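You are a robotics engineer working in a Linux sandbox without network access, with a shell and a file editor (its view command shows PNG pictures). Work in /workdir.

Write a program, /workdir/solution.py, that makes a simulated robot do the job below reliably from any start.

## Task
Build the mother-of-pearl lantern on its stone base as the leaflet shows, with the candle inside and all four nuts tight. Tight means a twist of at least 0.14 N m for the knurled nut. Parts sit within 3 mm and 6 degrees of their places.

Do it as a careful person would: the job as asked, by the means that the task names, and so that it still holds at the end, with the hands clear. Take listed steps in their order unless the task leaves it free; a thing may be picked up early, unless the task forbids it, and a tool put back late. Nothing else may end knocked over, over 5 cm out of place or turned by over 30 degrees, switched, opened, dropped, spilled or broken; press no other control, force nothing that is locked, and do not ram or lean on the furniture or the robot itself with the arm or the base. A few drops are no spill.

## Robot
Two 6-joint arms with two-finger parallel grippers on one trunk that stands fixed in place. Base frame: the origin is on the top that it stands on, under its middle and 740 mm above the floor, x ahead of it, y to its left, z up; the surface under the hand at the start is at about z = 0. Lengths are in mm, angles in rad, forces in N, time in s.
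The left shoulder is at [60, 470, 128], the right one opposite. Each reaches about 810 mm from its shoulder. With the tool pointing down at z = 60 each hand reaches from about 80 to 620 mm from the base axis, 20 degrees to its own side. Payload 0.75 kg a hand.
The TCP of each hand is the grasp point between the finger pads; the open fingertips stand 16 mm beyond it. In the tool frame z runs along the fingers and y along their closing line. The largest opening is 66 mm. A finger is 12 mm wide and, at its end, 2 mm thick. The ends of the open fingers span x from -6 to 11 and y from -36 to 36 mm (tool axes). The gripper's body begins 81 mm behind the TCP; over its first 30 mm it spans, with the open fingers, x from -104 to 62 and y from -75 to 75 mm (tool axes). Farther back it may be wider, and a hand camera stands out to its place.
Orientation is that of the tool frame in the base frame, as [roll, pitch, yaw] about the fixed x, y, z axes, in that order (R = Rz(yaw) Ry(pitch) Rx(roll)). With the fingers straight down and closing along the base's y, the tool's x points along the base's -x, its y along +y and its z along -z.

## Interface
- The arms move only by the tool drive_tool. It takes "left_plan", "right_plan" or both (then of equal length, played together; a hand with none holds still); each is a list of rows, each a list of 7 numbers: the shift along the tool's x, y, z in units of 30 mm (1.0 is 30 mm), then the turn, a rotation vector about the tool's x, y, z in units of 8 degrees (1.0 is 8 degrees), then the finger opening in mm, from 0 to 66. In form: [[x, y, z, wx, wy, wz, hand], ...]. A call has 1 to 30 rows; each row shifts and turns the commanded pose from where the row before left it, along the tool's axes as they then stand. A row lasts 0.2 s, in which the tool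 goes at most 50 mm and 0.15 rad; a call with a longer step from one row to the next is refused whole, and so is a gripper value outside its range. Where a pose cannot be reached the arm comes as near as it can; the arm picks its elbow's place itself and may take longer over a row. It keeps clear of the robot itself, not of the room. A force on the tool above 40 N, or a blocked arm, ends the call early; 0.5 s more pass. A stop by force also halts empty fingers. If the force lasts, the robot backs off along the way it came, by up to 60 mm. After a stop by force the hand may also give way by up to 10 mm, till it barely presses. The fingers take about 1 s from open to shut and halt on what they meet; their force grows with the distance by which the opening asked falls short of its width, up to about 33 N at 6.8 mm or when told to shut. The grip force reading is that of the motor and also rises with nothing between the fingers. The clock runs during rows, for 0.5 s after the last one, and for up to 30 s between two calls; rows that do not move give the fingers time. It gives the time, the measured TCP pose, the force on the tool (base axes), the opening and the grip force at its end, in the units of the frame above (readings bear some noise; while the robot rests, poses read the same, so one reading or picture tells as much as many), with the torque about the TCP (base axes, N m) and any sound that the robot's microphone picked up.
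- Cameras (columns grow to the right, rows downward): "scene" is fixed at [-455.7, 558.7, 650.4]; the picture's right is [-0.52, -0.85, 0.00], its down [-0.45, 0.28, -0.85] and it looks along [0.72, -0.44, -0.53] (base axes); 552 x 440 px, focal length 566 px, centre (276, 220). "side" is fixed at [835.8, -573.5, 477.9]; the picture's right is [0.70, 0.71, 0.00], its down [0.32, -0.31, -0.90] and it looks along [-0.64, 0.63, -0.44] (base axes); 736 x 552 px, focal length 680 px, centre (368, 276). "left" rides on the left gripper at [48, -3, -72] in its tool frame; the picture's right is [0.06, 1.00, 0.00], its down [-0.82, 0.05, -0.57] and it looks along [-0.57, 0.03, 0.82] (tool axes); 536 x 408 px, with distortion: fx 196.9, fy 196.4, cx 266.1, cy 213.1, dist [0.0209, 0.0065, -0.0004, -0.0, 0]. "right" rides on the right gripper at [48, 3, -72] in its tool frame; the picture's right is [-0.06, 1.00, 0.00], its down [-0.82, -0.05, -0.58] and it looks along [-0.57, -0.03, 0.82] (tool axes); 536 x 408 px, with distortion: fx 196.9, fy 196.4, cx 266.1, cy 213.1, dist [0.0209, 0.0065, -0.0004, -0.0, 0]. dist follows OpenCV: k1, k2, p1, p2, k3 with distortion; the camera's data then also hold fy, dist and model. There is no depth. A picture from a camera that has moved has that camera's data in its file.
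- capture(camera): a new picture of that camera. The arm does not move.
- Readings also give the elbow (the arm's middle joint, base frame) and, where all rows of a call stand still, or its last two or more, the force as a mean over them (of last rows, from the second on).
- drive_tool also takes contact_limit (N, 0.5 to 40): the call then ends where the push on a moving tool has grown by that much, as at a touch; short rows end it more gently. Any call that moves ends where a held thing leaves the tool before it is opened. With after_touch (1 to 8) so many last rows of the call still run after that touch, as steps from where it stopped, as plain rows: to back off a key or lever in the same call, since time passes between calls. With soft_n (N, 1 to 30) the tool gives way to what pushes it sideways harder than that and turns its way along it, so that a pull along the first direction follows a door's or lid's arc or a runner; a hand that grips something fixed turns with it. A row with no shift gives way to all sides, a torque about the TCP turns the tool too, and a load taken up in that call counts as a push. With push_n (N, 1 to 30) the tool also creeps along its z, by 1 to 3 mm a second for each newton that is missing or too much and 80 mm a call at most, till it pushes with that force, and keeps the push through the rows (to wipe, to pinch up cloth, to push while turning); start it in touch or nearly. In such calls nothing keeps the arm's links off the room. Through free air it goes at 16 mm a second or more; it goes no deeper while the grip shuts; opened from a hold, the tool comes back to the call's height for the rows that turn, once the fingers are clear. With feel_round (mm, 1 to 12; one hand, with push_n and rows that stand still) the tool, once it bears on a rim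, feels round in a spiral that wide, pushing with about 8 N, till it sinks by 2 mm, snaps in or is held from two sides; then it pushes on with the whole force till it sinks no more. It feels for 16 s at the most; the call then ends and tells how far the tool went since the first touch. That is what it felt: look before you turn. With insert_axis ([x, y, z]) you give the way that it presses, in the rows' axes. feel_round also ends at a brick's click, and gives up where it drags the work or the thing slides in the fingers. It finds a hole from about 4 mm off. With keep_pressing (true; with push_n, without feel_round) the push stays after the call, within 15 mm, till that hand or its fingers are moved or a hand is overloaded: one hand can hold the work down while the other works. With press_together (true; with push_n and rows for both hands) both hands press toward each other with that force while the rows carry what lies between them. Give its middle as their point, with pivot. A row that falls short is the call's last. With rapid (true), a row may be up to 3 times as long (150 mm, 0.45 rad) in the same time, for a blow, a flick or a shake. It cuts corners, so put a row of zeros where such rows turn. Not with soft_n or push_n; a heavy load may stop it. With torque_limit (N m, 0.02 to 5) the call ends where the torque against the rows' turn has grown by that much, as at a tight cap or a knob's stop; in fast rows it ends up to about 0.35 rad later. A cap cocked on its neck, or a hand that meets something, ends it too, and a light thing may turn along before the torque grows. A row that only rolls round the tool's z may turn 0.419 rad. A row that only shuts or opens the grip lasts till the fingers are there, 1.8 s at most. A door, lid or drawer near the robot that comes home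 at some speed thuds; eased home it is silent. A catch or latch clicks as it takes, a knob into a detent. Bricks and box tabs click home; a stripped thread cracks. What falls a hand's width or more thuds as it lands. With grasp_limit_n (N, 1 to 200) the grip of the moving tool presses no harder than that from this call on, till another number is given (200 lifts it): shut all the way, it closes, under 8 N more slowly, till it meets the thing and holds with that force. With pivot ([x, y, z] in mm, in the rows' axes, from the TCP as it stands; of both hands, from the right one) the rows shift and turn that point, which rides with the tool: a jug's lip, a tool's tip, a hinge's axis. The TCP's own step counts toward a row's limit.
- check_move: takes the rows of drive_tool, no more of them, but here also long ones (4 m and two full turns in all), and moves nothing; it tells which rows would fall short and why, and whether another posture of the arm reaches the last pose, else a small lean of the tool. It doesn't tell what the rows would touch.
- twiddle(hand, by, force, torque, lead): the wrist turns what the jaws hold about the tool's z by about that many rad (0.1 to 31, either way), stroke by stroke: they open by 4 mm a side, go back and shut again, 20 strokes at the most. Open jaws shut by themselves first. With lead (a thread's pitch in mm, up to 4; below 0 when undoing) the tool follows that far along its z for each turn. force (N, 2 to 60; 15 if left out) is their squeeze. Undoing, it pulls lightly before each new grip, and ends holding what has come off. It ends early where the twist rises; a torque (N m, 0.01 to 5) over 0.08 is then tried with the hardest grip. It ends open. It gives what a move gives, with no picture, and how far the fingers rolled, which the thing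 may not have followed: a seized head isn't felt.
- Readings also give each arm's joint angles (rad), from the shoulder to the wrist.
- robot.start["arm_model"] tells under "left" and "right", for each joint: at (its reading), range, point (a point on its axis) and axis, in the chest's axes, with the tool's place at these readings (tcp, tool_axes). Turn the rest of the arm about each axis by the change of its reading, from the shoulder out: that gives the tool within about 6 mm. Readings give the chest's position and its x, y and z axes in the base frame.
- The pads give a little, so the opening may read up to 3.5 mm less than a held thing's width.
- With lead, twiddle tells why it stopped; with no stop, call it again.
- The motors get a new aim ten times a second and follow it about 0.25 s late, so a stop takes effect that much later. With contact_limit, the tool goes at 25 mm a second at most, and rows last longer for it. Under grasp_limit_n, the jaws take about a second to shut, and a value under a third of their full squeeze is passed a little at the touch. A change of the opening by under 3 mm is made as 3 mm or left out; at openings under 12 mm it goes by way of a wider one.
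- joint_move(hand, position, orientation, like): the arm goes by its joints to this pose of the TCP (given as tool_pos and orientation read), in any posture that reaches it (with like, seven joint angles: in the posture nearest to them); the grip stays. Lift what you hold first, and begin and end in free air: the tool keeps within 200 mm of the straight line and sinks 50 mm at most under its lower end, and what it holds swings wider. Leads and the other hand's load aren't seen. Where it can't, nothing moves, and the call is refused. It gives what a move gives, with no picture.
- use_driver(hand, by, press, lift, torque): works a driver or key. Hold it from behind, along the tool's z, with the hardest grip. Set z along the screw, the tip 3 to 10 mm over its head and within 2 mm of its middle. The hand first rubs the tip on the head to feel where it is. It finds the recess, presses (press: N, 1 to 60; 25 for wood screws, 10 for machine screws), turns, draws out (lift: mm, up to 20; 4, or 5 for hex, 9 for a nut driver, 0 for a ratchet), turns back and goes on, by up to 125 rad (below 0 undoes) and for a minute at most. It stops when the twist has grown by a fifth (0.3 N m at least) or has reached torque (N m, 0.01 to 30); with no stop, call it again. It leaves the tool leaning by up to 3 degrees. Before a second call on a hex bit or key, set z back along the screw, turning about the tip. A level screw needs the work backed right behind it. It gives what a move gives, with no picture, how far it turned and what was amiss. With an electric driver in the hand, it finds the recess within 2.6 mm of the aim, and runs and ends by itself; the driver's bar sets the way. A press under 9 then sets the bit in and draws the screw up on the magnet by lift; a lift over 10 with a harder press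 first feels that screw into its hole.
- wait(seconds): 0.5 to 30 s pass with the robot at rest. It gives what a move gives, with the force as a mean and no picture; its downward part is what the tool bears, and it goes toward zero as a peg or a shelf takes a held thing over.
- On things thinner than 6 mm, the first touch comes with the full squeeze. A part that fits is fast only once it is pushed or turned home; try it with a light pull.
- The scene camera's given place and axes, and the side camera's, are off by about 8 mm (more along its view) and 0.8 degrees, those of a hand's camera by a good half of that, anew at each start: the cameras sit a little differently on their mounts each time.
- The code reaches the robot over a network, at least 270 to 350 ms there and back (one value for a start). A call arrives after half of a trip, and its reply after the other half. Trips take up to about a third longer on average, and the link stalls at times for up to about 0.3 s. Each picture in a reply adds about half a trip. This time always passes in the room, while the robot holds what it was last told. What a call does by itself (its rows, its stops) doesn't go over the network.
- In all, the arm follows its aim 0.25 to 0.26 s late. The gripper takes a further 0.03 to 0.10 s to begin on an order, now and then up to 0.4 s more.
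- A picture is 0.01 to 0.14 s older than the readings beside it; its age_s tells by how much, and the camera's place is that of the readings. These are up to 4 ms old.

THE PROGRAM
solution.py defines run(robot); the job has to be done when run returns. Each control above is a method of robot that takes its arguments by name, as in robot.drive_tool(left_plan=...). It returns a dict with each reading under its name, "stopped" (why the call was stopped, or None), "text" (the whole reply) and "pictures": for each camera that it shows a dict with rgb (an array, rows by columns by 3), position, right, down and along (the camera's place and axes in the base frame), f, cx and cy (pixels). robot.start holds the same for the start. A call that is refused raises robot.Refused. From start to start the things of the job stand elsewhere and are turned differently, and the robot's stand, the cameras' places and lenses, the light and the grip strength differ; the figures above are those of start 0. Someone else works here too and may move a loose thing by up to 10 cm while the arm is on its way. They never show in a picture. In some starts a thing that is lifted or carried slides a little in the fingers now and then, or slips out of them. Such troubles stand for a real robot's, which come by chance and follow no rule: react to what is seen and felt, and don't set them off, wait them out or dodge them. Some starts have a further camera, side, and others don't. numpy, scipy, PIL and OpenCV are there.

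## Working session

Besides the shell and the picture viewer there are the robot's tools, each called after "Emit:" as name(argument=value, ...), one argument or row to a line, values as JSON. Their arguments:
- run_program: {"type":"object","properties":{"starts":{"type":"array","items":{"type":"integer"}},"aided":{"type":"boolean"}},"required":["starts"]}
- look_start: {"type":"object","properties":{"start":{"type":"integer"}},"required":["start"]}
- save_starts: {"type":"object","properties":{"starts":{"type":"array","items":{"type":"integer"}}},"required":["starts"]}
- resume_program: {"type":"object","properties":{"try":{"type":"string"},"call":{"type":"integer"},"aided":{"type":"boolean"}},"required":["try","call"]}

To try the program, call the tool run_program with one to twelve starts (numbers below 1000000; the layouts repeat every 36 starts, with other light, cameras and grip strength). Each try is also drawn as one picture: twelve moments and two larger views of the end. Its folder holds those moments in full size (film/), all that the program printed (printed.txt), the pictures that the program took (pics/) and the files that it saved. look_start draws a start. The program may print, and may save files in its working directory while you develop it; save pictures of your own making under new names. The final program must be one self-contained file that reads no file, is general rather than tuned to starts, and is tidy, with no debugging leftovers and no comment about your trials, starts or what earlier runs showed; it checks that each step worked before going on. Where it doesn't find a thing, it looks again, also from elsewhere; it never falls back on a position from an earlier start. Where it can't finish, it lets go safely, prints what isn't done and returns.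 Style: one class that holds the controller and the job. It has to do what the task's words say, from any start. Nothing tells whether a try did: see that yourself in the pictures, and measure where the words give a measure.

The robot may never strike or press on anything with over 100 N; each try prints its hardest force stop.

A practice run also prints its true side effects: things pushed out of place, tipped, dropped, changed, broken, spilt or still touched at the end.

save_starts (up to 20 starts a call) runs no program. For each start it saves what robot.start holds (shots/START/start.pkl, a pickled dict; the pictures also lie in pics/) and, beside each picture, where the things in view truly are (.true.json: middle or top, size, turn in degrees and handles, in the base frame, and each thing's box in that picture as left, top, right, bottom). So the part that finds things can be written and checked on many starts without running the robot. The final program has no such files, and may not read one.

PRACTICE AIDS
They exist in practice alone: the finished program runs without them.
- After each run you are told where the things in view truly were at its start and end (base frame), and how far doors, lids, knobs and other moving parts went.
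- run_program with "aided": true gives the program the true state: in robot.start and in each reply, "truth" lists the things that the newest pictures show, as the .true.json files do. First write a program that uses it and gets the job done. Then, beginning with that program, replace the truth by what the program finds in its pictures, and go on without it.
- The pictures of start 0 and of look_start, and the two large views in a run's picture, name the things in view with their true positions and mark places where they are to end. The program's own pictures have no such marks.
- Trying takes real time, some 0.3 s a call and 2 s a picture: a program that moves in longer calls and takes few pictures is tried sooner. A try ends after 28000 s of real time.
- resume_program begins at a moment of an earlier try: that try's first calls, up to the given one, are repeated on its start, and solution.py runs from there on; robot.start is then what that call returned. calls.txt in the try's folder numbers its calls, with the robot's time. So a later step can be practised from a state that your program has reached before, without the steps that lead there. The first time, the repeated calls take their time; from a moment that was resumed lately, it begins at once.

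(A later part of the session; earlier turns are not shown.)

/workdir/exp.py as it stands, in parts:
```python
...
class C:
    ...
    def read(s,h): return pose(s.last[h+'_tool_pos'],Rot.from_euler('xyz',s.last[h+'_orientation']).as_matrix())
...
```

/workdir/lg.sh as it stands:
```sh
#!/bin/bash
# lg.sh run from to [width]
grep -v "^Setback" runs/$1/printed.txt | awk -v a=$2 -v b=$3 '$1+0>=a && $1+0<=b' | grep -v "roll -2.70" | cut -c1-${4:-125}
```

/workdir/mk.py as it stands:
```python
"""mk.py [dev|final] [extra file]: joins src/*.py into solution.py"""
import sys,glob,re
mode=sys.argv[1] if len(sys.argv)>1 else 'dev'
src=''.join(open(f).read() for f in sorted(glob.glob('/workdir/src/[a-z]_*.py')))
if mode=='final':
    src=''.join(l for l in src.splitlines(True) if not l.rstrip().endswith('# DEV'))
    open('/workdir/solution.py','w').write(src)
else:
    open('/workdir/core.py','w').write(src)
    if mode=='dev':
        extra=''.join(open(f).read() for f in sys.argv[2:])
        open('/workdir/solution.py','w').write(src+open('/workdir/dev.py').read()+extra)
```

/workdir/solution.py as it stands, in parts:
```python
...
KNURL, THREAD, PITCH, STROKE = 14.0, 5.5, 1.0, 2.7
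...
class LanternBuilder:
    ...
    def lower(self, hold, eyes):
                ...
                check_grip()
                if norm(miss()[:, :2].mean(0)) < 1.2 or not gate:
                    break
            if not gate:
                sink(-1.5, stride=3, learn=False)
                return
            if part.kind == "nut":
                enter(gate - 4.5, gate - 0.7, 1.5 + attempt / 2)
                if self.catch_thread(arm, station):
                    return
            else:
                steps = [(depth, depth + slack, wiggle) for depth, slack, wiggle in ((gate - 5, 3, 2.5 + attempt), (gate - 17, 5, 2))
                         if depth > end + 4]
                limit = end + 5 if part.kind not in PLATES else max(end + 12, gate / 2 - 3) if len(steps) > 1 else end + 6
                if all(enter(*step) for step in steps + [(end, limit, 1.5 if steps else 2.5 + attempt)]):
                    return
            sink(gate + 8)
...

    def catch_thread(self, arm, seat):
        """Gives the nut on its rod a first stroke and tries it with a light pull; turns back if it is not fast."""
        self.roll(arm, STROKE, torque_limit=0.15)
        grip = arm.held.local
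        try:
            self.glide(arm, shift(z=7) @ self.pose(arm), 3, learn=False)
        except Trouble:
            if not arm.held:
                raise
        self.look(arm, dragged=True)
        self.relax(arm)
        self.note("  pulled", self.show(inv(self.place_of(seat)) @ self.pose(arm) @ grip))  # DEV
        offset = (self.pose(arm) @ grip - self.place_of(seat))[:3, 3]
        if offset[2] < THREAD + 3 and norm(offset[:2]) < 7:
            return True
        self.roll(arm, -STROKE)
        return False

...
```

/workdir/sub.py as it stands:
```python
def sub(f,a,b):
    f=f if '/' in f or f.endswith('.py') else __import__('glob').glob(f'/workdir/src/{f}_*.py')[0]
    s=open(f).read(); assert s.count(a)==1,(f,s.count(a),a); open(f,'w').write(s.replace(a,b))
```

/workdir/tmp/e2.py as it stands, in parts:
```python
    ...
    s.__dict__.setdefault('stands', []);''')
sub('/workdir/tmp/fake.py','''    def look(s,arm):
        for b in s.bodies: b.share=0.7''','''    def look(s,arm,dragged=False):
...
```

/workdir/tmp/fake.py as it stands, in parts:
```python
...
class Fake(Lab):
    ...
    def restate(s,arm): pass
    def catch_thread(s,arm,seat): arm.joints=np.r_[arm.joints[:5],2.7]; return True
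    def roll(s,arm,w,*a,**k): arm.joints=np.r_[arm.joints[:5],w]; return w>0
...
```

```bash
cd /workdir; ./lg.sh 025_start149 700 1170 150 | grep -v "roll -2\.[0-6]\|roll -1\|roll -0\|roll 0\|roll 1" | head -190
```

```text
 719 discover frame 1 [ 387. -418.   14.] [0. 0. 1.] rank 0 [0.37, 0.43, 0.36]
 719 discover frame 1 [ 386. -420.   10.] [0.09 0.15 0.98] rank 0 [0.63, 0.59, 0.75]
 728 discover frame 1 [ 386. -419.   11.] [0.1  0.15 0.98] rank 0 [0.77, 0.8, 0.81]
 728 discover frame 1 [ 386. -419.   11.] [0.1  0.15 0.98] rank 0 [0.75, 0.8, 0.81]
 728 TAKE frame 1 right tilt 0 [ 386. -419.   11.] seat None q [ 0.32  0.14  2.13 -0.11  1.02 -0.57] cost 0.0 drop 0
 731 confirm 0.7100501085447457 0.7100501085447457
 733 take miss [ 0.6 -1.   0.4] [-0.2  0.3  0.2] share 0.59
 734 gripped 33.1 of 35.0 32.8
 736 held (-1.1 -0.4 -0.7 | 0.2 -0.6 -0.3) share 0.60
 736 LEAVE frame 1 right tilt -1 [327.   1. 135.] seat 0 q [ 1.12  0.64  0.87  0.02  1.64 -0.37] cost 0.0 drop 0
 741   to 23.5: (0.2 -0.3 22.9 | -0.0 0.2 -0.2) share 0.61 (0.0 0.0 -0.0 | -0.0 -0.0 -0.0)
 743   to 13.5: (-0.2 -0.1 13.8 | -0.2 -0.0 0.0) share 0.60 (0.0 0.0 -0.0 | 0.0 -0.0 -0.0)
 745   to -2.0: (0.9 0.3 7.5 | -0.7 -0.1 0.2) share 0.63 (0.1 -0.0 0.2 | -0.3 -0.7 -0.1)
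 747   wiggle -2.0: (-0.8 0.2 1.6 | -1.0 0.1 -0.4) share 0.62 (0.0 -0.1 0.7 | -1.0 -0.5 -0.3)
 750 left (-0.5 0.1 0.3 | 0.0 -0.0 -0.3) share 0.73
 750 TAKE nut 4 right tilt 0 [100. -80.   0.] seat None q [ 1.46  0.31  1.87  0.02  0.95 -0.03] cost 0.0 drop 0
 753 confirm 0.9076207168317952 0.9076207168317952
 755 take miss [ 0.7  0.  -1.1] [ 0.1 -0.2 -0. ] share 0.89
 756 gripped 20.7 of 22.0 33.3
 758 held (-1.3 0.0 -0.4 | -0.1 -0.1 -0.0) share 0.76
 758 LEAVE nut 4 right tilt -0 [284. -44. 145.] seat 0 q [1.08 0.44 1.16 0.02 1.55 0.11] cost 0.5 drop 0
 763   to 13.5: (0.9 -0.3 13.7 | -0.1 0.4 -0.2) share 0.65 (-0.0 -0.0 0.1 | -0.0 -0.2 -0.0)
 765   to 4.0: (-0.1 0.1 6.4 | -0.2 0.4 0.0) share 0.65 (-0.2 -0.0 0.1 | -0.1 -0.1 0.0)
 766   roll 2.70 -> 2.691 20.7 [0.7, 3.8, 9.4] twist 0.01 
 769   pulled (-0.0 0.9 5.8 | -0.2 0.0 -87.9)
 772 left (0.0 0.1 5.5 | 0.0 -0.0 138.8) share 1.01
 777   nut at 5.6 share 0.91 [  2.   -0.3 -27. ] base (326.9 -0.8 0.0 | 0.0 0.0 0.3)
 779   nut at 5.6 share 0.95 [ 0.1 -1.5 -1.1] base (326.8 -0.8 0.0 | 0.0 0.0 0.3)
 782   roll 2.70 -> 2.691 20.7 [-4.7, -9.3, -4.9] twist 0.02 
 785   nut at 4.8 share 0.99 [ 1.2 -0.9 -3.1] base (326.7 -0.6 0.0 | 0.0 0.0 0.2)
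 787   nut at 4.8 share 0.94 [0.1 0.3 1.1] base (326.6 -0.7 0.0 | 0.0 0.0 0.2)
 790   roll 2.70 -> 2.693 20.7 [-6.7, -13.2, -5.2] twist 0.02 
 793   nut at 4.0 share 0.97 [ 0.9  0.1 -1. ] base (326.8 -0.8 0.0 | 0.0 0.0 0.2)
 796   roll 2.70 -> 2.693 20.7 [-2.1, -4.1, 0.2] twist 0.05 
 799   nut at 3.1 share 0.91 [ 1.5  0.3 -3.1] base (326.6 -0.5 0.0 | 0.0 0.0 0.1)
 801   nut at 3.1 share 0.96 [ 1.1 -0.4 -0.7] base (326.7 -0.6 0.0 | 0.0 0.0 0.1)
 803   nut at 3.1 share 0.96 [ 0.2 -0.6 -0.2] base (326.7 -0.6 0.0 | 0.0 0.0 0.1)
 806   roll 2.70 -> 2.697 20.2 [-0.9, -1.1, -0.4] twist 0.02 
 809   nut at 2.2 share 0.97 [ 0.7  0.4 -2.5] base (326.3 -0.1 0.0 | 0.0 0.0 -0.3)
 812   roll 2.70 -> 2.688 20.5 [1.3, 2.8, 0.7] twist 0.00 
 815   nut at 1.3 share 1.03 [ 1.3  0.6 -4.8] base (325.9 0.0 0.0 | 0.0 0.0 -0.6)
 817   nut at 1.3 share 0.96 [ 0.5 -0.1  1.6] base (325.9 0.1 0.0 | 0.0 0.0 -0.6)
 822   roll 2.70 -> 2.695 20.5 [-7.6, -13.4, -7.9] twist 0.08 
 825   nut at 0.5 share 0.89 [ 1.2 -0.4 -0.3] base (326.0 -0.1 0.0 | 0.0 0.0 -0.6)
 827   nut at 0.5 share 0.96 [-0.2 -0.6  0.7] base (325.9 0.0 0.0 | 0.0 0.0 -0.6)
 830   roll 2.70 -> -2.386 20.5 [2.8, 5.0, 2.4] twist -0.16 STOP
 841   tight at 0.4, twist 0.261 base (326.0 -0.0 0.0 | 0.0 0.0 -0.6)
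 842 TAKE nut 2 right tilt 0 [ 209. -229.    0.] seat None q [1.   0.02 2.3  0.02 0.82 0.05] cost 0.0 drop 0
 845 confirm 0.8692105116200715 0.8692105116200715
 847 take miss [ 0.8 -0.3 -0.3] [-0.   0.3 -0.2] share 0.97
 848 gripped 20.7 of 22.0 33.2
 850 held (-1.8 0.0 -1.0 | 0.1 0.1 -0.0) share 0.78
 850 LEAVE nut 2 right tilt 0 [369. -44. 145.] seat 1 q [0.93 0.64 0.83 0.03 1.67 0.25] cost 0.7 drop 0
 855   to 13.5: (0.8 0.8 15.1 | -0.1 0.8 -0.0) share 0.66 (0.1 -0.0 -0.3 | -0.0 -0.5 -0.0)
 857   to 4.0: (-0.1 0.1 6.7 | -0.2 0.5 0.1) share 0.59 (-0.1 -0.0 -0.9 | 0.0 -0.1 0.0)
 858   roll 2.70 -> 2.693 20.7 [-7.4, -8.4, -1.2] twist 0.02 
 861   pulled (-0.0 0.2 5.4 | -0.8 0.0 -95.3)
 864 left (-0.0 0.1 5.3 | 0.1 -0.1 146.2) share 0.95
 869   nut at 5.5 share 0.79 [  0.4   0.7 -24.6] base (326.4 -0.2 0.0 | 0.0 0.0 -0.8)
 871   nut at 5.5 share 0.77 [ 0.8 -0.3  0.1] base (326.3 -0.2 0.0 | 0.0 0.0 -0.8)
 874   roll 2.70 -> 2.691 20.7 [9.4, 12.2, 11.8] twist 0.10 
 877   nut at 4.7 share 0.85 [ 0.8 -1.4 -2. ] base (327.1 -0.3 0.0 | 0.0 0.0 -0.5)
 880   roll 2.70 -> 2.693 20.7 [8.3, 10.5, 9.7] twist 0.04 
 883   nut at 3.8 share 0.82 [ 0.1 -3.1 -9.3] base (328.3 -0.9 0.0 | 0.0 0.0 0.2)
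 885   nut at 3.9 share 0.82 [ 0.5 -1.1  1.8] base (328.2 -0.8 0.0 | 0.0 0.0 0.2)
 888   roll 2.70 -> 2.693 20.5 [14.5, 17.9, 11.7] twist 0.05 
 891   nut at 3.1 share 0.75 [ 0.5 -2.5 -1.5] base (329.3 -2.0 0.0 | 0.0 0.0 0.7)
 893   nut at 3.0 share 0.84 [-0.  -0.1 -1.9] base (329.3 -2.0 0.0 | 0.0 0.0 0.7)
 896   roll 2.70 -> 2.690 20.5 [11.0, 13.5, 6.7] twist 0.03 
 899   nut at 2.2 share 0.83 [ 0.4 -0.2 -4. ] base (329.3 -2.0 0.0 | 0.0 0.0 0.7)
 901   nut at 2.1 share 0.84 [ 0.2 -0.6 -2.8] base (329.4 -2.0 0.0 | 0.0 0.0 0.7)
 904   roll 2.70 -> 2.695 20.7 [0.5, -0.3, 0.0] twist 0.03 
 907   nut at 1.2 share 0.87 [ 1.1 -1.3 -5.1] base (329.7 -2.1 0.0 | 0.0 0.0 0.7)
 909   nut at 1.3 share 0.83 [ 0.5 -1.5 -0.5] base (329.7 -2.2 0.0 | 0.0 0.0 0.7)
 914   roll 2.70 -> 2.693 20.7 [16.3, 20.4, 14.3] twist 0.14 
 917   nut at 0.6 share 0.83 [-0.3 -2.3 -6.8] base (330.8 -2.3 0.0 | 0.0 0.0 1.6)
 919   nut at 0.5 share 0.81 [ 0.7 -0.6  1.7] base (330.7 -2.4 0.0 | 0.0 0.0 1.6)
 922   roll 2.70 -> -2.628 20.5 [0.8, 2.1, 0.8] twist -0.25 STOP
 932   tight at 0.4, twist 0.254 base (330.8 -2.5 0.0 | 0.0 0.0 1.5)
 933 TAKE nut 1 right tilt 0 [ 174. -294.    0.] seat None q [ 0.98 -0.2   2.55  0.02  0.79  0.03] cost 0.0 drop 0
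 936 confirm 0.8988177583964235 0.8988177583964235
 938 take miss [-0.7 -0.9  0.2] [ 0.  0. -0.] share 0.99
 939 gripped 20.7 of 22.0 33.5
 941 held (0.3 0.0 -0.1 | 0.1 0.3 0.0) share 0.71
 941 LEAVE nut 1 right tilt 0 [286.  41. 145.] seat 3 q [1.15 0.7  0.72 0.02 1.61 0.16] cost 6.5 drop 0
 946   to 13.5: (-1.3 -0.9 10.2 | 0.1 -0.5 -0.1) share 0.63 (0.1 -0.0 -0.2 | -0.1 0.2 0.0)
 948   to 4.0: (3.7 -0.4 -0.6 | -0.3 0.1 0.4) share 0.75 (5.4 -0.0 -7.4 | -0.0 0.6 0.2)
 949   roll 2.70 -> 2.691 20.7 [-1.0, -2.6, -9.8] twist 0.00 
 952   pulled (1.4 -2.7 -1.6 | 5.7 1.8 -85.0)
 955 left (-0.5 -0.0 5.8 | -6.0 -4.8 136.0) share 0.96
 961   nut at 5.4 share 0.63 [ -0.7  -2.3 -25.2] base (330.8 -2.8 0.0 | 0.0 0.0 1.8)
 963   nut at 5.3 share 0.77 [-0.3 -1.9  0.2] base (330.7 -3.0 0.0 | 0.0 0.0 1.8)
 965   nut at 5.3 share 0.80 [-0.1  0.   0. ] base (330.6 -3.2 0.0 | 0.0 0.0 1.8)
 968   roll 2.70 -> 2.688 20.7 [1.4, -2.4, 0.4] twist 0.03 
 971   nut at 4.5 share 0.79 [-0.7  0.4 -0.9] base (330.4 -3.2 0.0 | 0.0 0.0 1.9)
 974   roll 2.70 -> 2.688 20.7 [-2.6, 7.1, -3.4] twist 0.07 
 977   nut at 3.6 share 0.86 [-1.3 -0.1 -1.9] base (330.2 -3.2 0.0 | 0.0 0.0 1.8)
 979   nut at 3.7 share 0.73 [-0.4 -1.  -0.7] base (330.2 -3.4 0.0 | 0.0 0.0 1.8)
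 982   roll 2.70 -> 2.686 20.7 [-0.8, 2.3, -0.5] twist 0.03 
 985   nut at 2.8 share 0.80 [ 0.3 -2.  -1.3] base (329.7 -3.2 0.0 | 0.0 0.0 1.6)
 987   nut at 2.9 share 0.82 [ 0.3 -0.4 -0. ] base (329.6 -3.3 0.0 | 0.0 0.0 1.5)
 990   roll 2.70 -> 2.688 20.7 [1.8, -3.5, -0.3] twist 0.04 
 993   nut at 2.1 share 0.79 [-0.2 -0.4 -0.6] base (329.3 -3.3 0.0 | 0.0 0.0 1.4)
 996   roll 2.70 -> 2.686 20.2 [6.5, -12.4, 4.0] twist 0.03 
 999   nut at 1.3 share 0.79 [-1.  -0.3 -1. ] base (329.5 -3.5 0.0 | 0.0 0.0 1.4)
1001   nut at 1.4 share 0.87 [ 0.1 -0.4  0.2] base (329.4 -3.5 0.0 | 0.0 0.0 1.3)
1006   roll 2.70 -> 2.683 20.5 [6.1, -11.1, 4.7] twist 0.17 
1009   nut at 0.5 share 0.78 [ 0.2 -0.8 -0.5] base (328.7 -3.2 0.0 | 0.0 0.0 1.0)
1012   roll 2.70 -> -2.475 20.5 [1.7, -4.1, 2.4] twist -0.17 STOP
1022   tight at 0.4, twist 0.256 base (328.6 -3.1 0.0 | 0.0 0.0 0.9)
1023 TAKE nut 3 right tilt 0 [ 263. -238.    0.] seat None q [ 0.84  0.09  2.21  0.02  0.84 -0.12] cost 0.0 drop 0
1028 confirm 0.9352519642337315 0.9352519642337315
1030 take miss [-0.1 -0.  -0.5] [-0.   0.2 -0.3] share 0.93
1031 gripped 20.7 of 22.0 33.1
1033 held (-0.0 0.1 -0.0 | 0.1 0.3 0.0) share 0.73
1033 LEAVE nut 3 right tilt 0 [100. -80.   0.] seat None q [ 1.46  0.31  1.88  0.03  0.95 -0.03] cost 0.0 drop 0
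1038   to 5.0: (0.3 0.0 5.7 | 0.1 -1.4 0.1) share 0.59 (0.3 -0.0 -0.7 | 0.1 1.3 -0.0)
1040   to -1.5: (-0.2 0.0 0.3 | 0.2 -0.9 0.1) share 0.66 (0.0 0.0 -0.1 | 0.2 0.8 -0.0)
1043 left (-0.3 0.0 0.0 | 0.0 0.0 0.0) share 0.91
1043 TAKE nut 3 left tilt 0 [100. -80.   0.] seat None q [-1.52  0.82  0.98  0.05  1.32  0.03] cost 0.0 drop 0
1049 confirm 0.9315284901319213 0.9315284901319213
1051 take miss [-0.8 -0.  -1.2] [ 0.1 -0.3 -0. ] share 1.00
1052 gripped 20.7 of 22.0 33.1
1054 held (0.1 1.0 1.1 | -0.3 -0.3 0.0) share 0.67
1054 LEAVE nut 3 left tilt -0 [373.  43. 145.] seat 2 q [-0.95  0.67  0.75  0.05  1.7   0.05] cost 0.9 drop 0
1060   to 13.5: (0.8 0.2 12.8 | 0.1 -0.8 0.4) share 0.58 (0.1 -0.0 -0.4 | 0.1 0.7 -0.0)
1062   to 4.0: (0.3 0.5 6.8 | 0.2 -0.6 0.2) share 0.55 (-0.2 -0.0 -0.4 | 0.1 0.9 0.0)
1063   roll 2.70 -> 0.332 20.7 [3.7, -6.3, 3.4] twist -0.04 STOP
1067   pulled (1.1 0.4 6.0 | -0.3 -1.2 -77.1)
1070 left (-0.1 -0.0 6.4 | -0.0 0.0 -97.4) share 0.77
1074   nut at 6.3 share 0.64 [ -0.9  -2.5 -24. ] base (329.9 -2.8 0.0 | 0.0 0.0 1.8)
1076   nut at 6.1 share 0.80 [ 0.  -0.3  1.7] base (329.7 -3.0 0.0 | 0.0 0.0 1.8)
1079   roll 2.70 -> 2.695 20.5 [-12.9, 19.3, -10.0] twist 0.05 
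1082   nut at 5.2 share 0.81 [-0.2 -0.3  3.1] base (329.5 -2.5 0.0 | 0.0 0.0 1.9)
1085   roll 2.70 -> 2.686 20.2 [7.3, -8.4, 0.7] twist 0.05 
1088   nut at 4.4 share 0.83 [-0.2 -0.2  3.4] base (329.1 -2.1 0.0 | 0.0 0.0 2.1)
1090   nut at 4.4 share 0.86 [ 0.5 -0.8  0.8] base (329.1 -2.3 0.0 | 0.0 0.0 2.1)
1093   roll 2.70 -> 2.688 20.7 [11.0, -16.3, 7.5] twist 0.05 
1096   nut at 3.6 share 0.78 [-0.3 -0.7  4.5] base (329.1 -1.8 0.0 | 0.0 0.0 2.3)
1098   nut at 3.6 share 0.78 [-0.8 -0.3  3.7] base (329.1 -1.9 0.0 | 0.0 0.0 2.3)
1100   nut at 3.5 share 0.83 [-0.4  0.8  1.8] base (329.1 -1.8 0.0 | 0.0 0.0 2.3)
1103   roll 2.70 -> 2.691 20.7 [7.5, -9.7, 1.3] twist 0.04 
1106   nut at 2.6 share 0.85 [-1.1  1.4 -0.4] base (329.1 -1.4 0.0 | 0.0 0.0 2.7)
1108   nut at 2.6 share 0.83 [-0.3 -1.  -0.1] base (329.2 -1.4 0.0 | 0.0 0.0 2.8)
1111   roll 2.70 -> 2.691 20.7 [6.6, -7.6, 1.7] twist 0.01 
1114   nut at 1.7 share 0.76 [-0.7 -0.9 -0.9] base (329.1 -1.2 0.0 | 0.0 0.0 2.9)
1117   roll 2.70 -> 2.690 20.2 [14.2, -21.0, 10.5] twist 0.02 
1120   nut at 0.9 share 0.77 [-1.1 -0.5 -0.8] base (328.9 -1.0 0.0 | 0.0 0.0 3.0)
1122   nut at 0.9 share 0.77 [-1.4 -0.3 -0.7] base (328.9 -1.0 0.0 | 0.0 0.0 3.0)
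1124   nut at 0.9 share 0.83 [-0.8  0.  -0.7] base (329.0 -1.1 0.0 | 0.0 0.0 3.0)
1128   roll 2.70 -> -0.054 20.5 [6.4, -6.9, 4.4] twist -0.23 STOP
1143   tight at 0.6, twist 0.258 base (328.9 -1.2 0.0 | 0.0 0.0 3.4)
1144 TAKE cowl 1 left tilt 12 [481. 455.   0.] seat None q [-0.06  0.23  1.92  0.06  0.77 -0.09] cost 0.0 drop 0
1147 confirm 0.6478020381081444 0.6478020381081444
1149 take miss [0.8 0.5 1.9] [-0.1  0.6  0.2] share 0.60
1151 take miss [0.5 0.5 1.2] [-0.   0.2 -0.1] share 0.63
1152 gripped 16.8 of 18.4 32.8
1154 held (-0.8 0.9 -1.8 | -0.5 0.0 -0.1) share 0.68
1154 LEAVE cowl 1 left tilt 12 [329.  -2. 138.] seat 0 q [-1.08  0.51  0.98  0.05  1.41 -0.12] cost 0.0 drop 0
1160   to 12.4: (0.5 0.1 11.5 | -0.1 -0.1 0.1) share 0.57 (-0.0 -0.0 0.0 | -0.0 0.0 0.1)
1162   to 2.4: (-0.3 0.3 3.1 | -0.1 -0.2 0.2) share 0.56 (-0.0 -0.0 0.1 | -0.0 0.1 0.1)
1164   to -2.0: (0.9 0.6 -0.3 | -0.0 -0.3 0.1) share 0.56 (0.0 -0.1 0.3 | 0.0 -0.1 0.1)
1167 left (1.0 0.6 -0.5 | -0.1 -0.1 0.1) share 0.60
```

```bash
cd /workdir && python - <<'EOF'
import sys; sys.path.insert(0,'.')
from sub import sub
sub('h','''    def catch_thread(self, arm, seat):''','''    def catch_thread(self, arm, seat, grip):''')
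sub('h','''        self.roll(arm, STROKE, torque_limit=0.15)
        grip = arm.held.local
''','''        self.roll(arm, STROKE, torque_limit=0.15)
''')
sub('h','self.catch_thread(arm, station)','self.catch_thread(arm, station, grip)')
sub('tmp/fake.py','def catch_thread(s,arm,seat)','def catch_thread(s,arm,seat,grip)')
EOF
python mk.py final; awk 'length>130 {print FILENAME":"FNR": "length}' src/*.py | wc -l; awk 'length>120' solution.py | wc -l; wc solution.py; python -m pyflakes solution.py 2>&1 | head; python - <<'EOF'
import ast,re,collections
src=open('/workdir/solution.py').read(); t=ast.parse(src)
names=collections.Counter(re.findall(r'[A-Za-z_]\w*',src))
defs=[n.name for n in ast.walk(t) if isinstance(n,(ast.FunctionDef,ast.ClassDef))]
tops=[x.id for n in t.body if isinstance(n,ast.Assign) for tg in n.targets for x in ast.walk(tg) if isinstance(x,ast.Name)]
print('unused',[d for d in defs+tops if names[d]<2])
for f in ast.walk(t):
    if isinstance(f,ast.FunctionDef):
        st={n.id for n in ast.walk(f) if isinstance(n,ast.Name) and isinstance(n.ctx,ast.Store)}|{a.arg for a in f.args.args}
        ld={n.id for n in ast.walk(f) if isinstance(n,ast.Name) and isinstance(n.ctx,ast.Load)}
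        if st-ld-{'_'}: print(f.name,st-ld-{'_'})
kw={k.arg for n in ast.walk(t) if isinstance(n,ast.Call) and getattr(n.func,'id','')=='Record' for k in n.keywords}
at={n.attr for n in ast.walk(t) if isinstance(n,ast.Attribute) and isinstance(n.ctx,ast.Load)}
print('fields never read',kw-at)
print('no docstring',[f.name for f in ast.walk(t) if isinstance(f,ast.FunctionDef) and not ast.get_docstring(f) and f.end_lineno-f.lineno>5])
EOF
awk 'length>120 {print FILENAME":"FNR": "length}' src/*.py | awk -F: '{print $1}' | uniq -c
```

```text
13
46
 1798 11640 95910 solution.py
python3.13: No module named pyflakes
unused ['wrap', 'run', '__init__']
fields never read {'name'}
no docstring ['solid', 'post_shape', 'finger_shape', 'run', 'climb', '__init__']
      1 src/a_geometry.py
      3 src/b_shapes.py
      3 src/c_pictures.py
      7 src/d_filter.py
      8 src/e_seeing.py
      9 src/f_motion.py
      9 src/g_planning.py
     12 src/h_handling.py
```

```bash
cd /workdir && grep -n "" src/[a-h]_*.py | awk -F: '{l=$0; sub(/^[^:]*:[^:]*:/,"",l); if (length(l)>120 && l !~ /# DEV$/) print $1":"$2": "l}'; grep -n "wrap\|\.name\b" src/*.py dev.py tmp/fake.py lab.py util.py| cut -c1-110 | head -20
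```

```text
src/a_geometry.py:76: LEADS = np.array([[0, 0, 2.5, 0], [-4.8, -24.6, 7.8, 13.9], [-4, 0, 8, 0], [0, 0, 3.5, 0], [0, -60, 3.5, 0], [0, 0, 2.5, 0]]) * 1e-3
src/b_shapes.py:83:     return Record(edges=np.reshape(parts["edges"], (-1, 2, 3)), cones=parts["cones"], solids=parts["solids"], bevel=bevel,
src/b_shapes.py:227:                   first_planes=np.cumsum([0, *map(len, planes)])[:-1], first_corners=np.cumsum([0, *map(len, corners)])[:-1])
src/b_shapes.py:297:                   seats=[shift(x, y, POST_TOP + 10) for x, y in RODS], gate=ROD_TIP - POST_TOP - 10, guide=None, drop=0),
src/c_pictures.py:25:     glare = np.clip((rgb[:, :, 0] - 240) / 10, 0, 1)  # where red is cut off, a thing looks less warm and less red than it is
src/c_pictures.py:153:     free = (cv2.dilate(paint(view, scene, np.zeros(size[::-1], np.uint8), 0.5, 0.5), np.ones((3, 3))) == 0) & view.valid[::2, ::2]
src/c_pictures.py:201:     spots = spots[(smooth[rows // 2 + BORDER, columns // 2 + BORDER] > 0.3) & (marks[:, 2] > 60) & (norm(marks, axis=1) < 600)
src/d_filter.py:42:         return Record(name=side, kind="arm", side=side, states=self.new_states(ARM_SPREAD), errors=np.zeros(len(ARM_SPREAD)),
src/d_filter.py:43:                       joints=joints, looked_from=joints, opening=66.0, grip=66.0, held=None, parked=False, clear_above=0.0,
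src/d_filter.py:48:         self.bodies.append(Record(name=f"{kind} {len(self.all(kind)) + 1}", kind=kind, form=SHAPES[kind], parent=None, local=None,
src/d_filter.py:49:                                   states=self.new_states(np.zeros(6)), share=None, group_share=None, seat=None, last=None,
src/d_filter.py:130:         return [Record(kind="finger", form=form, parent=arm, local=shift(y=sign * half)) for sign, form in FINGERS.items()]
src/d_filter.py:161:         gain = np.c_[np.einsum("ni,nik->nk", np.c_[pull, np.cross(points, pull)], roots[owner]), (pull * plays[seen]).sum(1)]
src/d_filter.py:163:         return Record(owner=owner, places=places, normals=normals, sides=sides[:, seen], weights=weights, gain=gain, spread=spread)
src/e_seeing.py:77:         An outline tells little of how a post or a thing on its side is turned, so there is a list of places for each turn.
src/e_seeing.py:87:             search = Record(members=members, telling=LOOKS[body.kind][0], to_camera=inv(self.camera(view.arm)), sides=sides,
src/e_seeing.py:99:         """The free seats and slots right under the place where a part was last, and that place, if it may be stuck there."""
src/e_seeing.py:104:         return stations + [self.station(part, station.parent, inv(self.pose(station.parent)) @ part.last, None, station.gate)
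src/e_seeing.py:105:                            for station in stations[:1] if 5 < (part.last - self.place_of(station))[2, 3] < station.gate - 8]
src/e_seeing.py:166:         """The best rated pose from which a hand's camera looks at a point and that keeps some (pack, room) pairs clear."""
src/e_seeing.py:189:             tool = self.vantage(arm, point, aside + np.array([-30, 0, 30]), (45, 60, 75), distance * np.array([1, 1.2, 1.5, 1.9, 2.4]),
src/f_motion.py:63:             rows += [[*(step_of(inv(a) @ b) / ([30] * 3 + [8 * DEG] * 3)).tolist(), arm.grip] for a, b in zip(poses, poses[1:])]
src/f_motion.py:93:         """Moves the hand straight to a pose, slowing down toward its end; a further try makes up for the last one's miss."""
src/f_motion.py:99:         self.follow(arm, [self.joints_to(arm, start @ motion(share * step)) + share * arm.beyond for share in shares], learn=learn)
src/f_motion.py:106:                   @ spin(2, size * twist * np.sin(0.7 * angle)) @ shift(*-tool[:3, 3]) for size, angle in zip(sizes, angles)]
src/f_motion.py:133:             return clearance(hand, pose, world, self.leeway(arm, joints, hand, min(25, carry(pose, hand.corners)[:, 2].min())))
src/f_motion.py:137:         for aside, rises in itertools.product(((0, 0), (120, 0), (0, 90), (-80, 0), self.rng.uniform(-60, 120, 2)), detours):
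src/f_motion.py:159:             index += int(np.clip(min(best.rooms[index:index + 5].min() / 6, 1 + index, (len(best.path) - index) / 2), 1, 4))
src/f_motion.py:174:         """Has the free hand look at the face of the plate that an arm is about to lower by some depth; lists it if it can."""
src/f_motion.py:178:                             lambda away, sight: away / max(abs(sight @ plate[:3, 1]), 0.05), [(sweep, 45), (self.obstacles(), 25)])
src/g_planning.py:7:         return Record(part=part, parent=parent, local=local, world=world, gate=gate, rise=max(gate + 14, 40 * (seat is None)),
src/g_planning.py:38:                     cost = station.cost + strain * (1 + 2 * screwed) + 0.3 * joints[0, 3] ** 2 + 0.12 * joints[0, 5] ** 2
src/g_planning.py:46:                     tool[2, 2] > -0.9 and clearance(FOREARM_PACK, chain(arm.side, joints[0])[3], station.world, 15) < 15):
src/g_planning.py:79:                 takes += self.holds_at(self.station(part, None, self.pose(part), world, part.gate, None, part.rank, lean,
src/g_planning.py:105:         places += [(rack, slot @ ON_END[part.kind] if rank else slot, RACK_DEPTH) for rack in racks for slot in rack_slots(rack.kind)
src/g_planning.py:112:         return self.obstacles(part, [Record(kind="lantern", form=FINISHED, parent=self.base, local=shift()), *self.stands])
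src/g_planning.py:162:         """The move that brings one of some loose parts on. A seated pane may move on to a seat that no loose one gets to."""
src/g_planning.py:176:         hold = Record(arm=arm, cost=0, grasp=Record(tool=inv(part.local), width=part.width, opening=part.width + 14, cost=0, give=1))
src/g_planning.py:177:         return self.plan(part, [hold]) or self.cheapest_move([hold], sum(self.stops(part, self.obstacles(part), part.rank), []))
src/h_handling.py:126:             if norm(step_of(inv(hold.grasp.tool) @ inv(part.local)) * [1, 1, 1, 60, 60, 60]) > 4 + 4 * (part.kind == "pane"):
src/h_handling.py:146:                 steps = [(depth, depth + slack, wiggle) for depth, slack, wiggle in ((gate - 5, 3, 2.5 + attempt), (gate - 17, 5, 2))
src/h_handling.py:148:                 limit = end + 5 if part.kind not in PLATES else max(end + 12, gate / 2 - 3) if len(steps) > 1 else end + 6
src/h_handling.py:161:         for reach, turn in itertools.product((0, -60, -120, -180, 60), np.arange(0, 90, 6) * DEG * -np.sign(arm.joints[0])):
src/h_handling.py:164:             if np.minimum(joints - JOINT_LOW, JOINT_HIGH - joints).min() > 0 and clearance(hand, swing @ start, world, 20) >= 20:
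src/h_handling.py:216:         """Turns the wrist on in small steps, till the twist is ample or the pads have slipped; gives the highest twist."""
src/h_handling.py:227:         hold = min((hold for station in stations for hold in self.holds_at(station)), key=lambda hold: hold.cost, default=None)
src/a_geometry.py:58:def wrap(angle):
src/e_seeing.py:131:                        self.note("discover", body.name, self.pose(body)[:3, 3].round(), s
dev.py:37:    s.note('LEAVE' if h.arm.held else 'TAKE', (h.arm.held or h.station.part).name, h.arm.side, 'tilt
tmp/fake.py:27:        if b.name in lay: b.local=lay[b.name]
```

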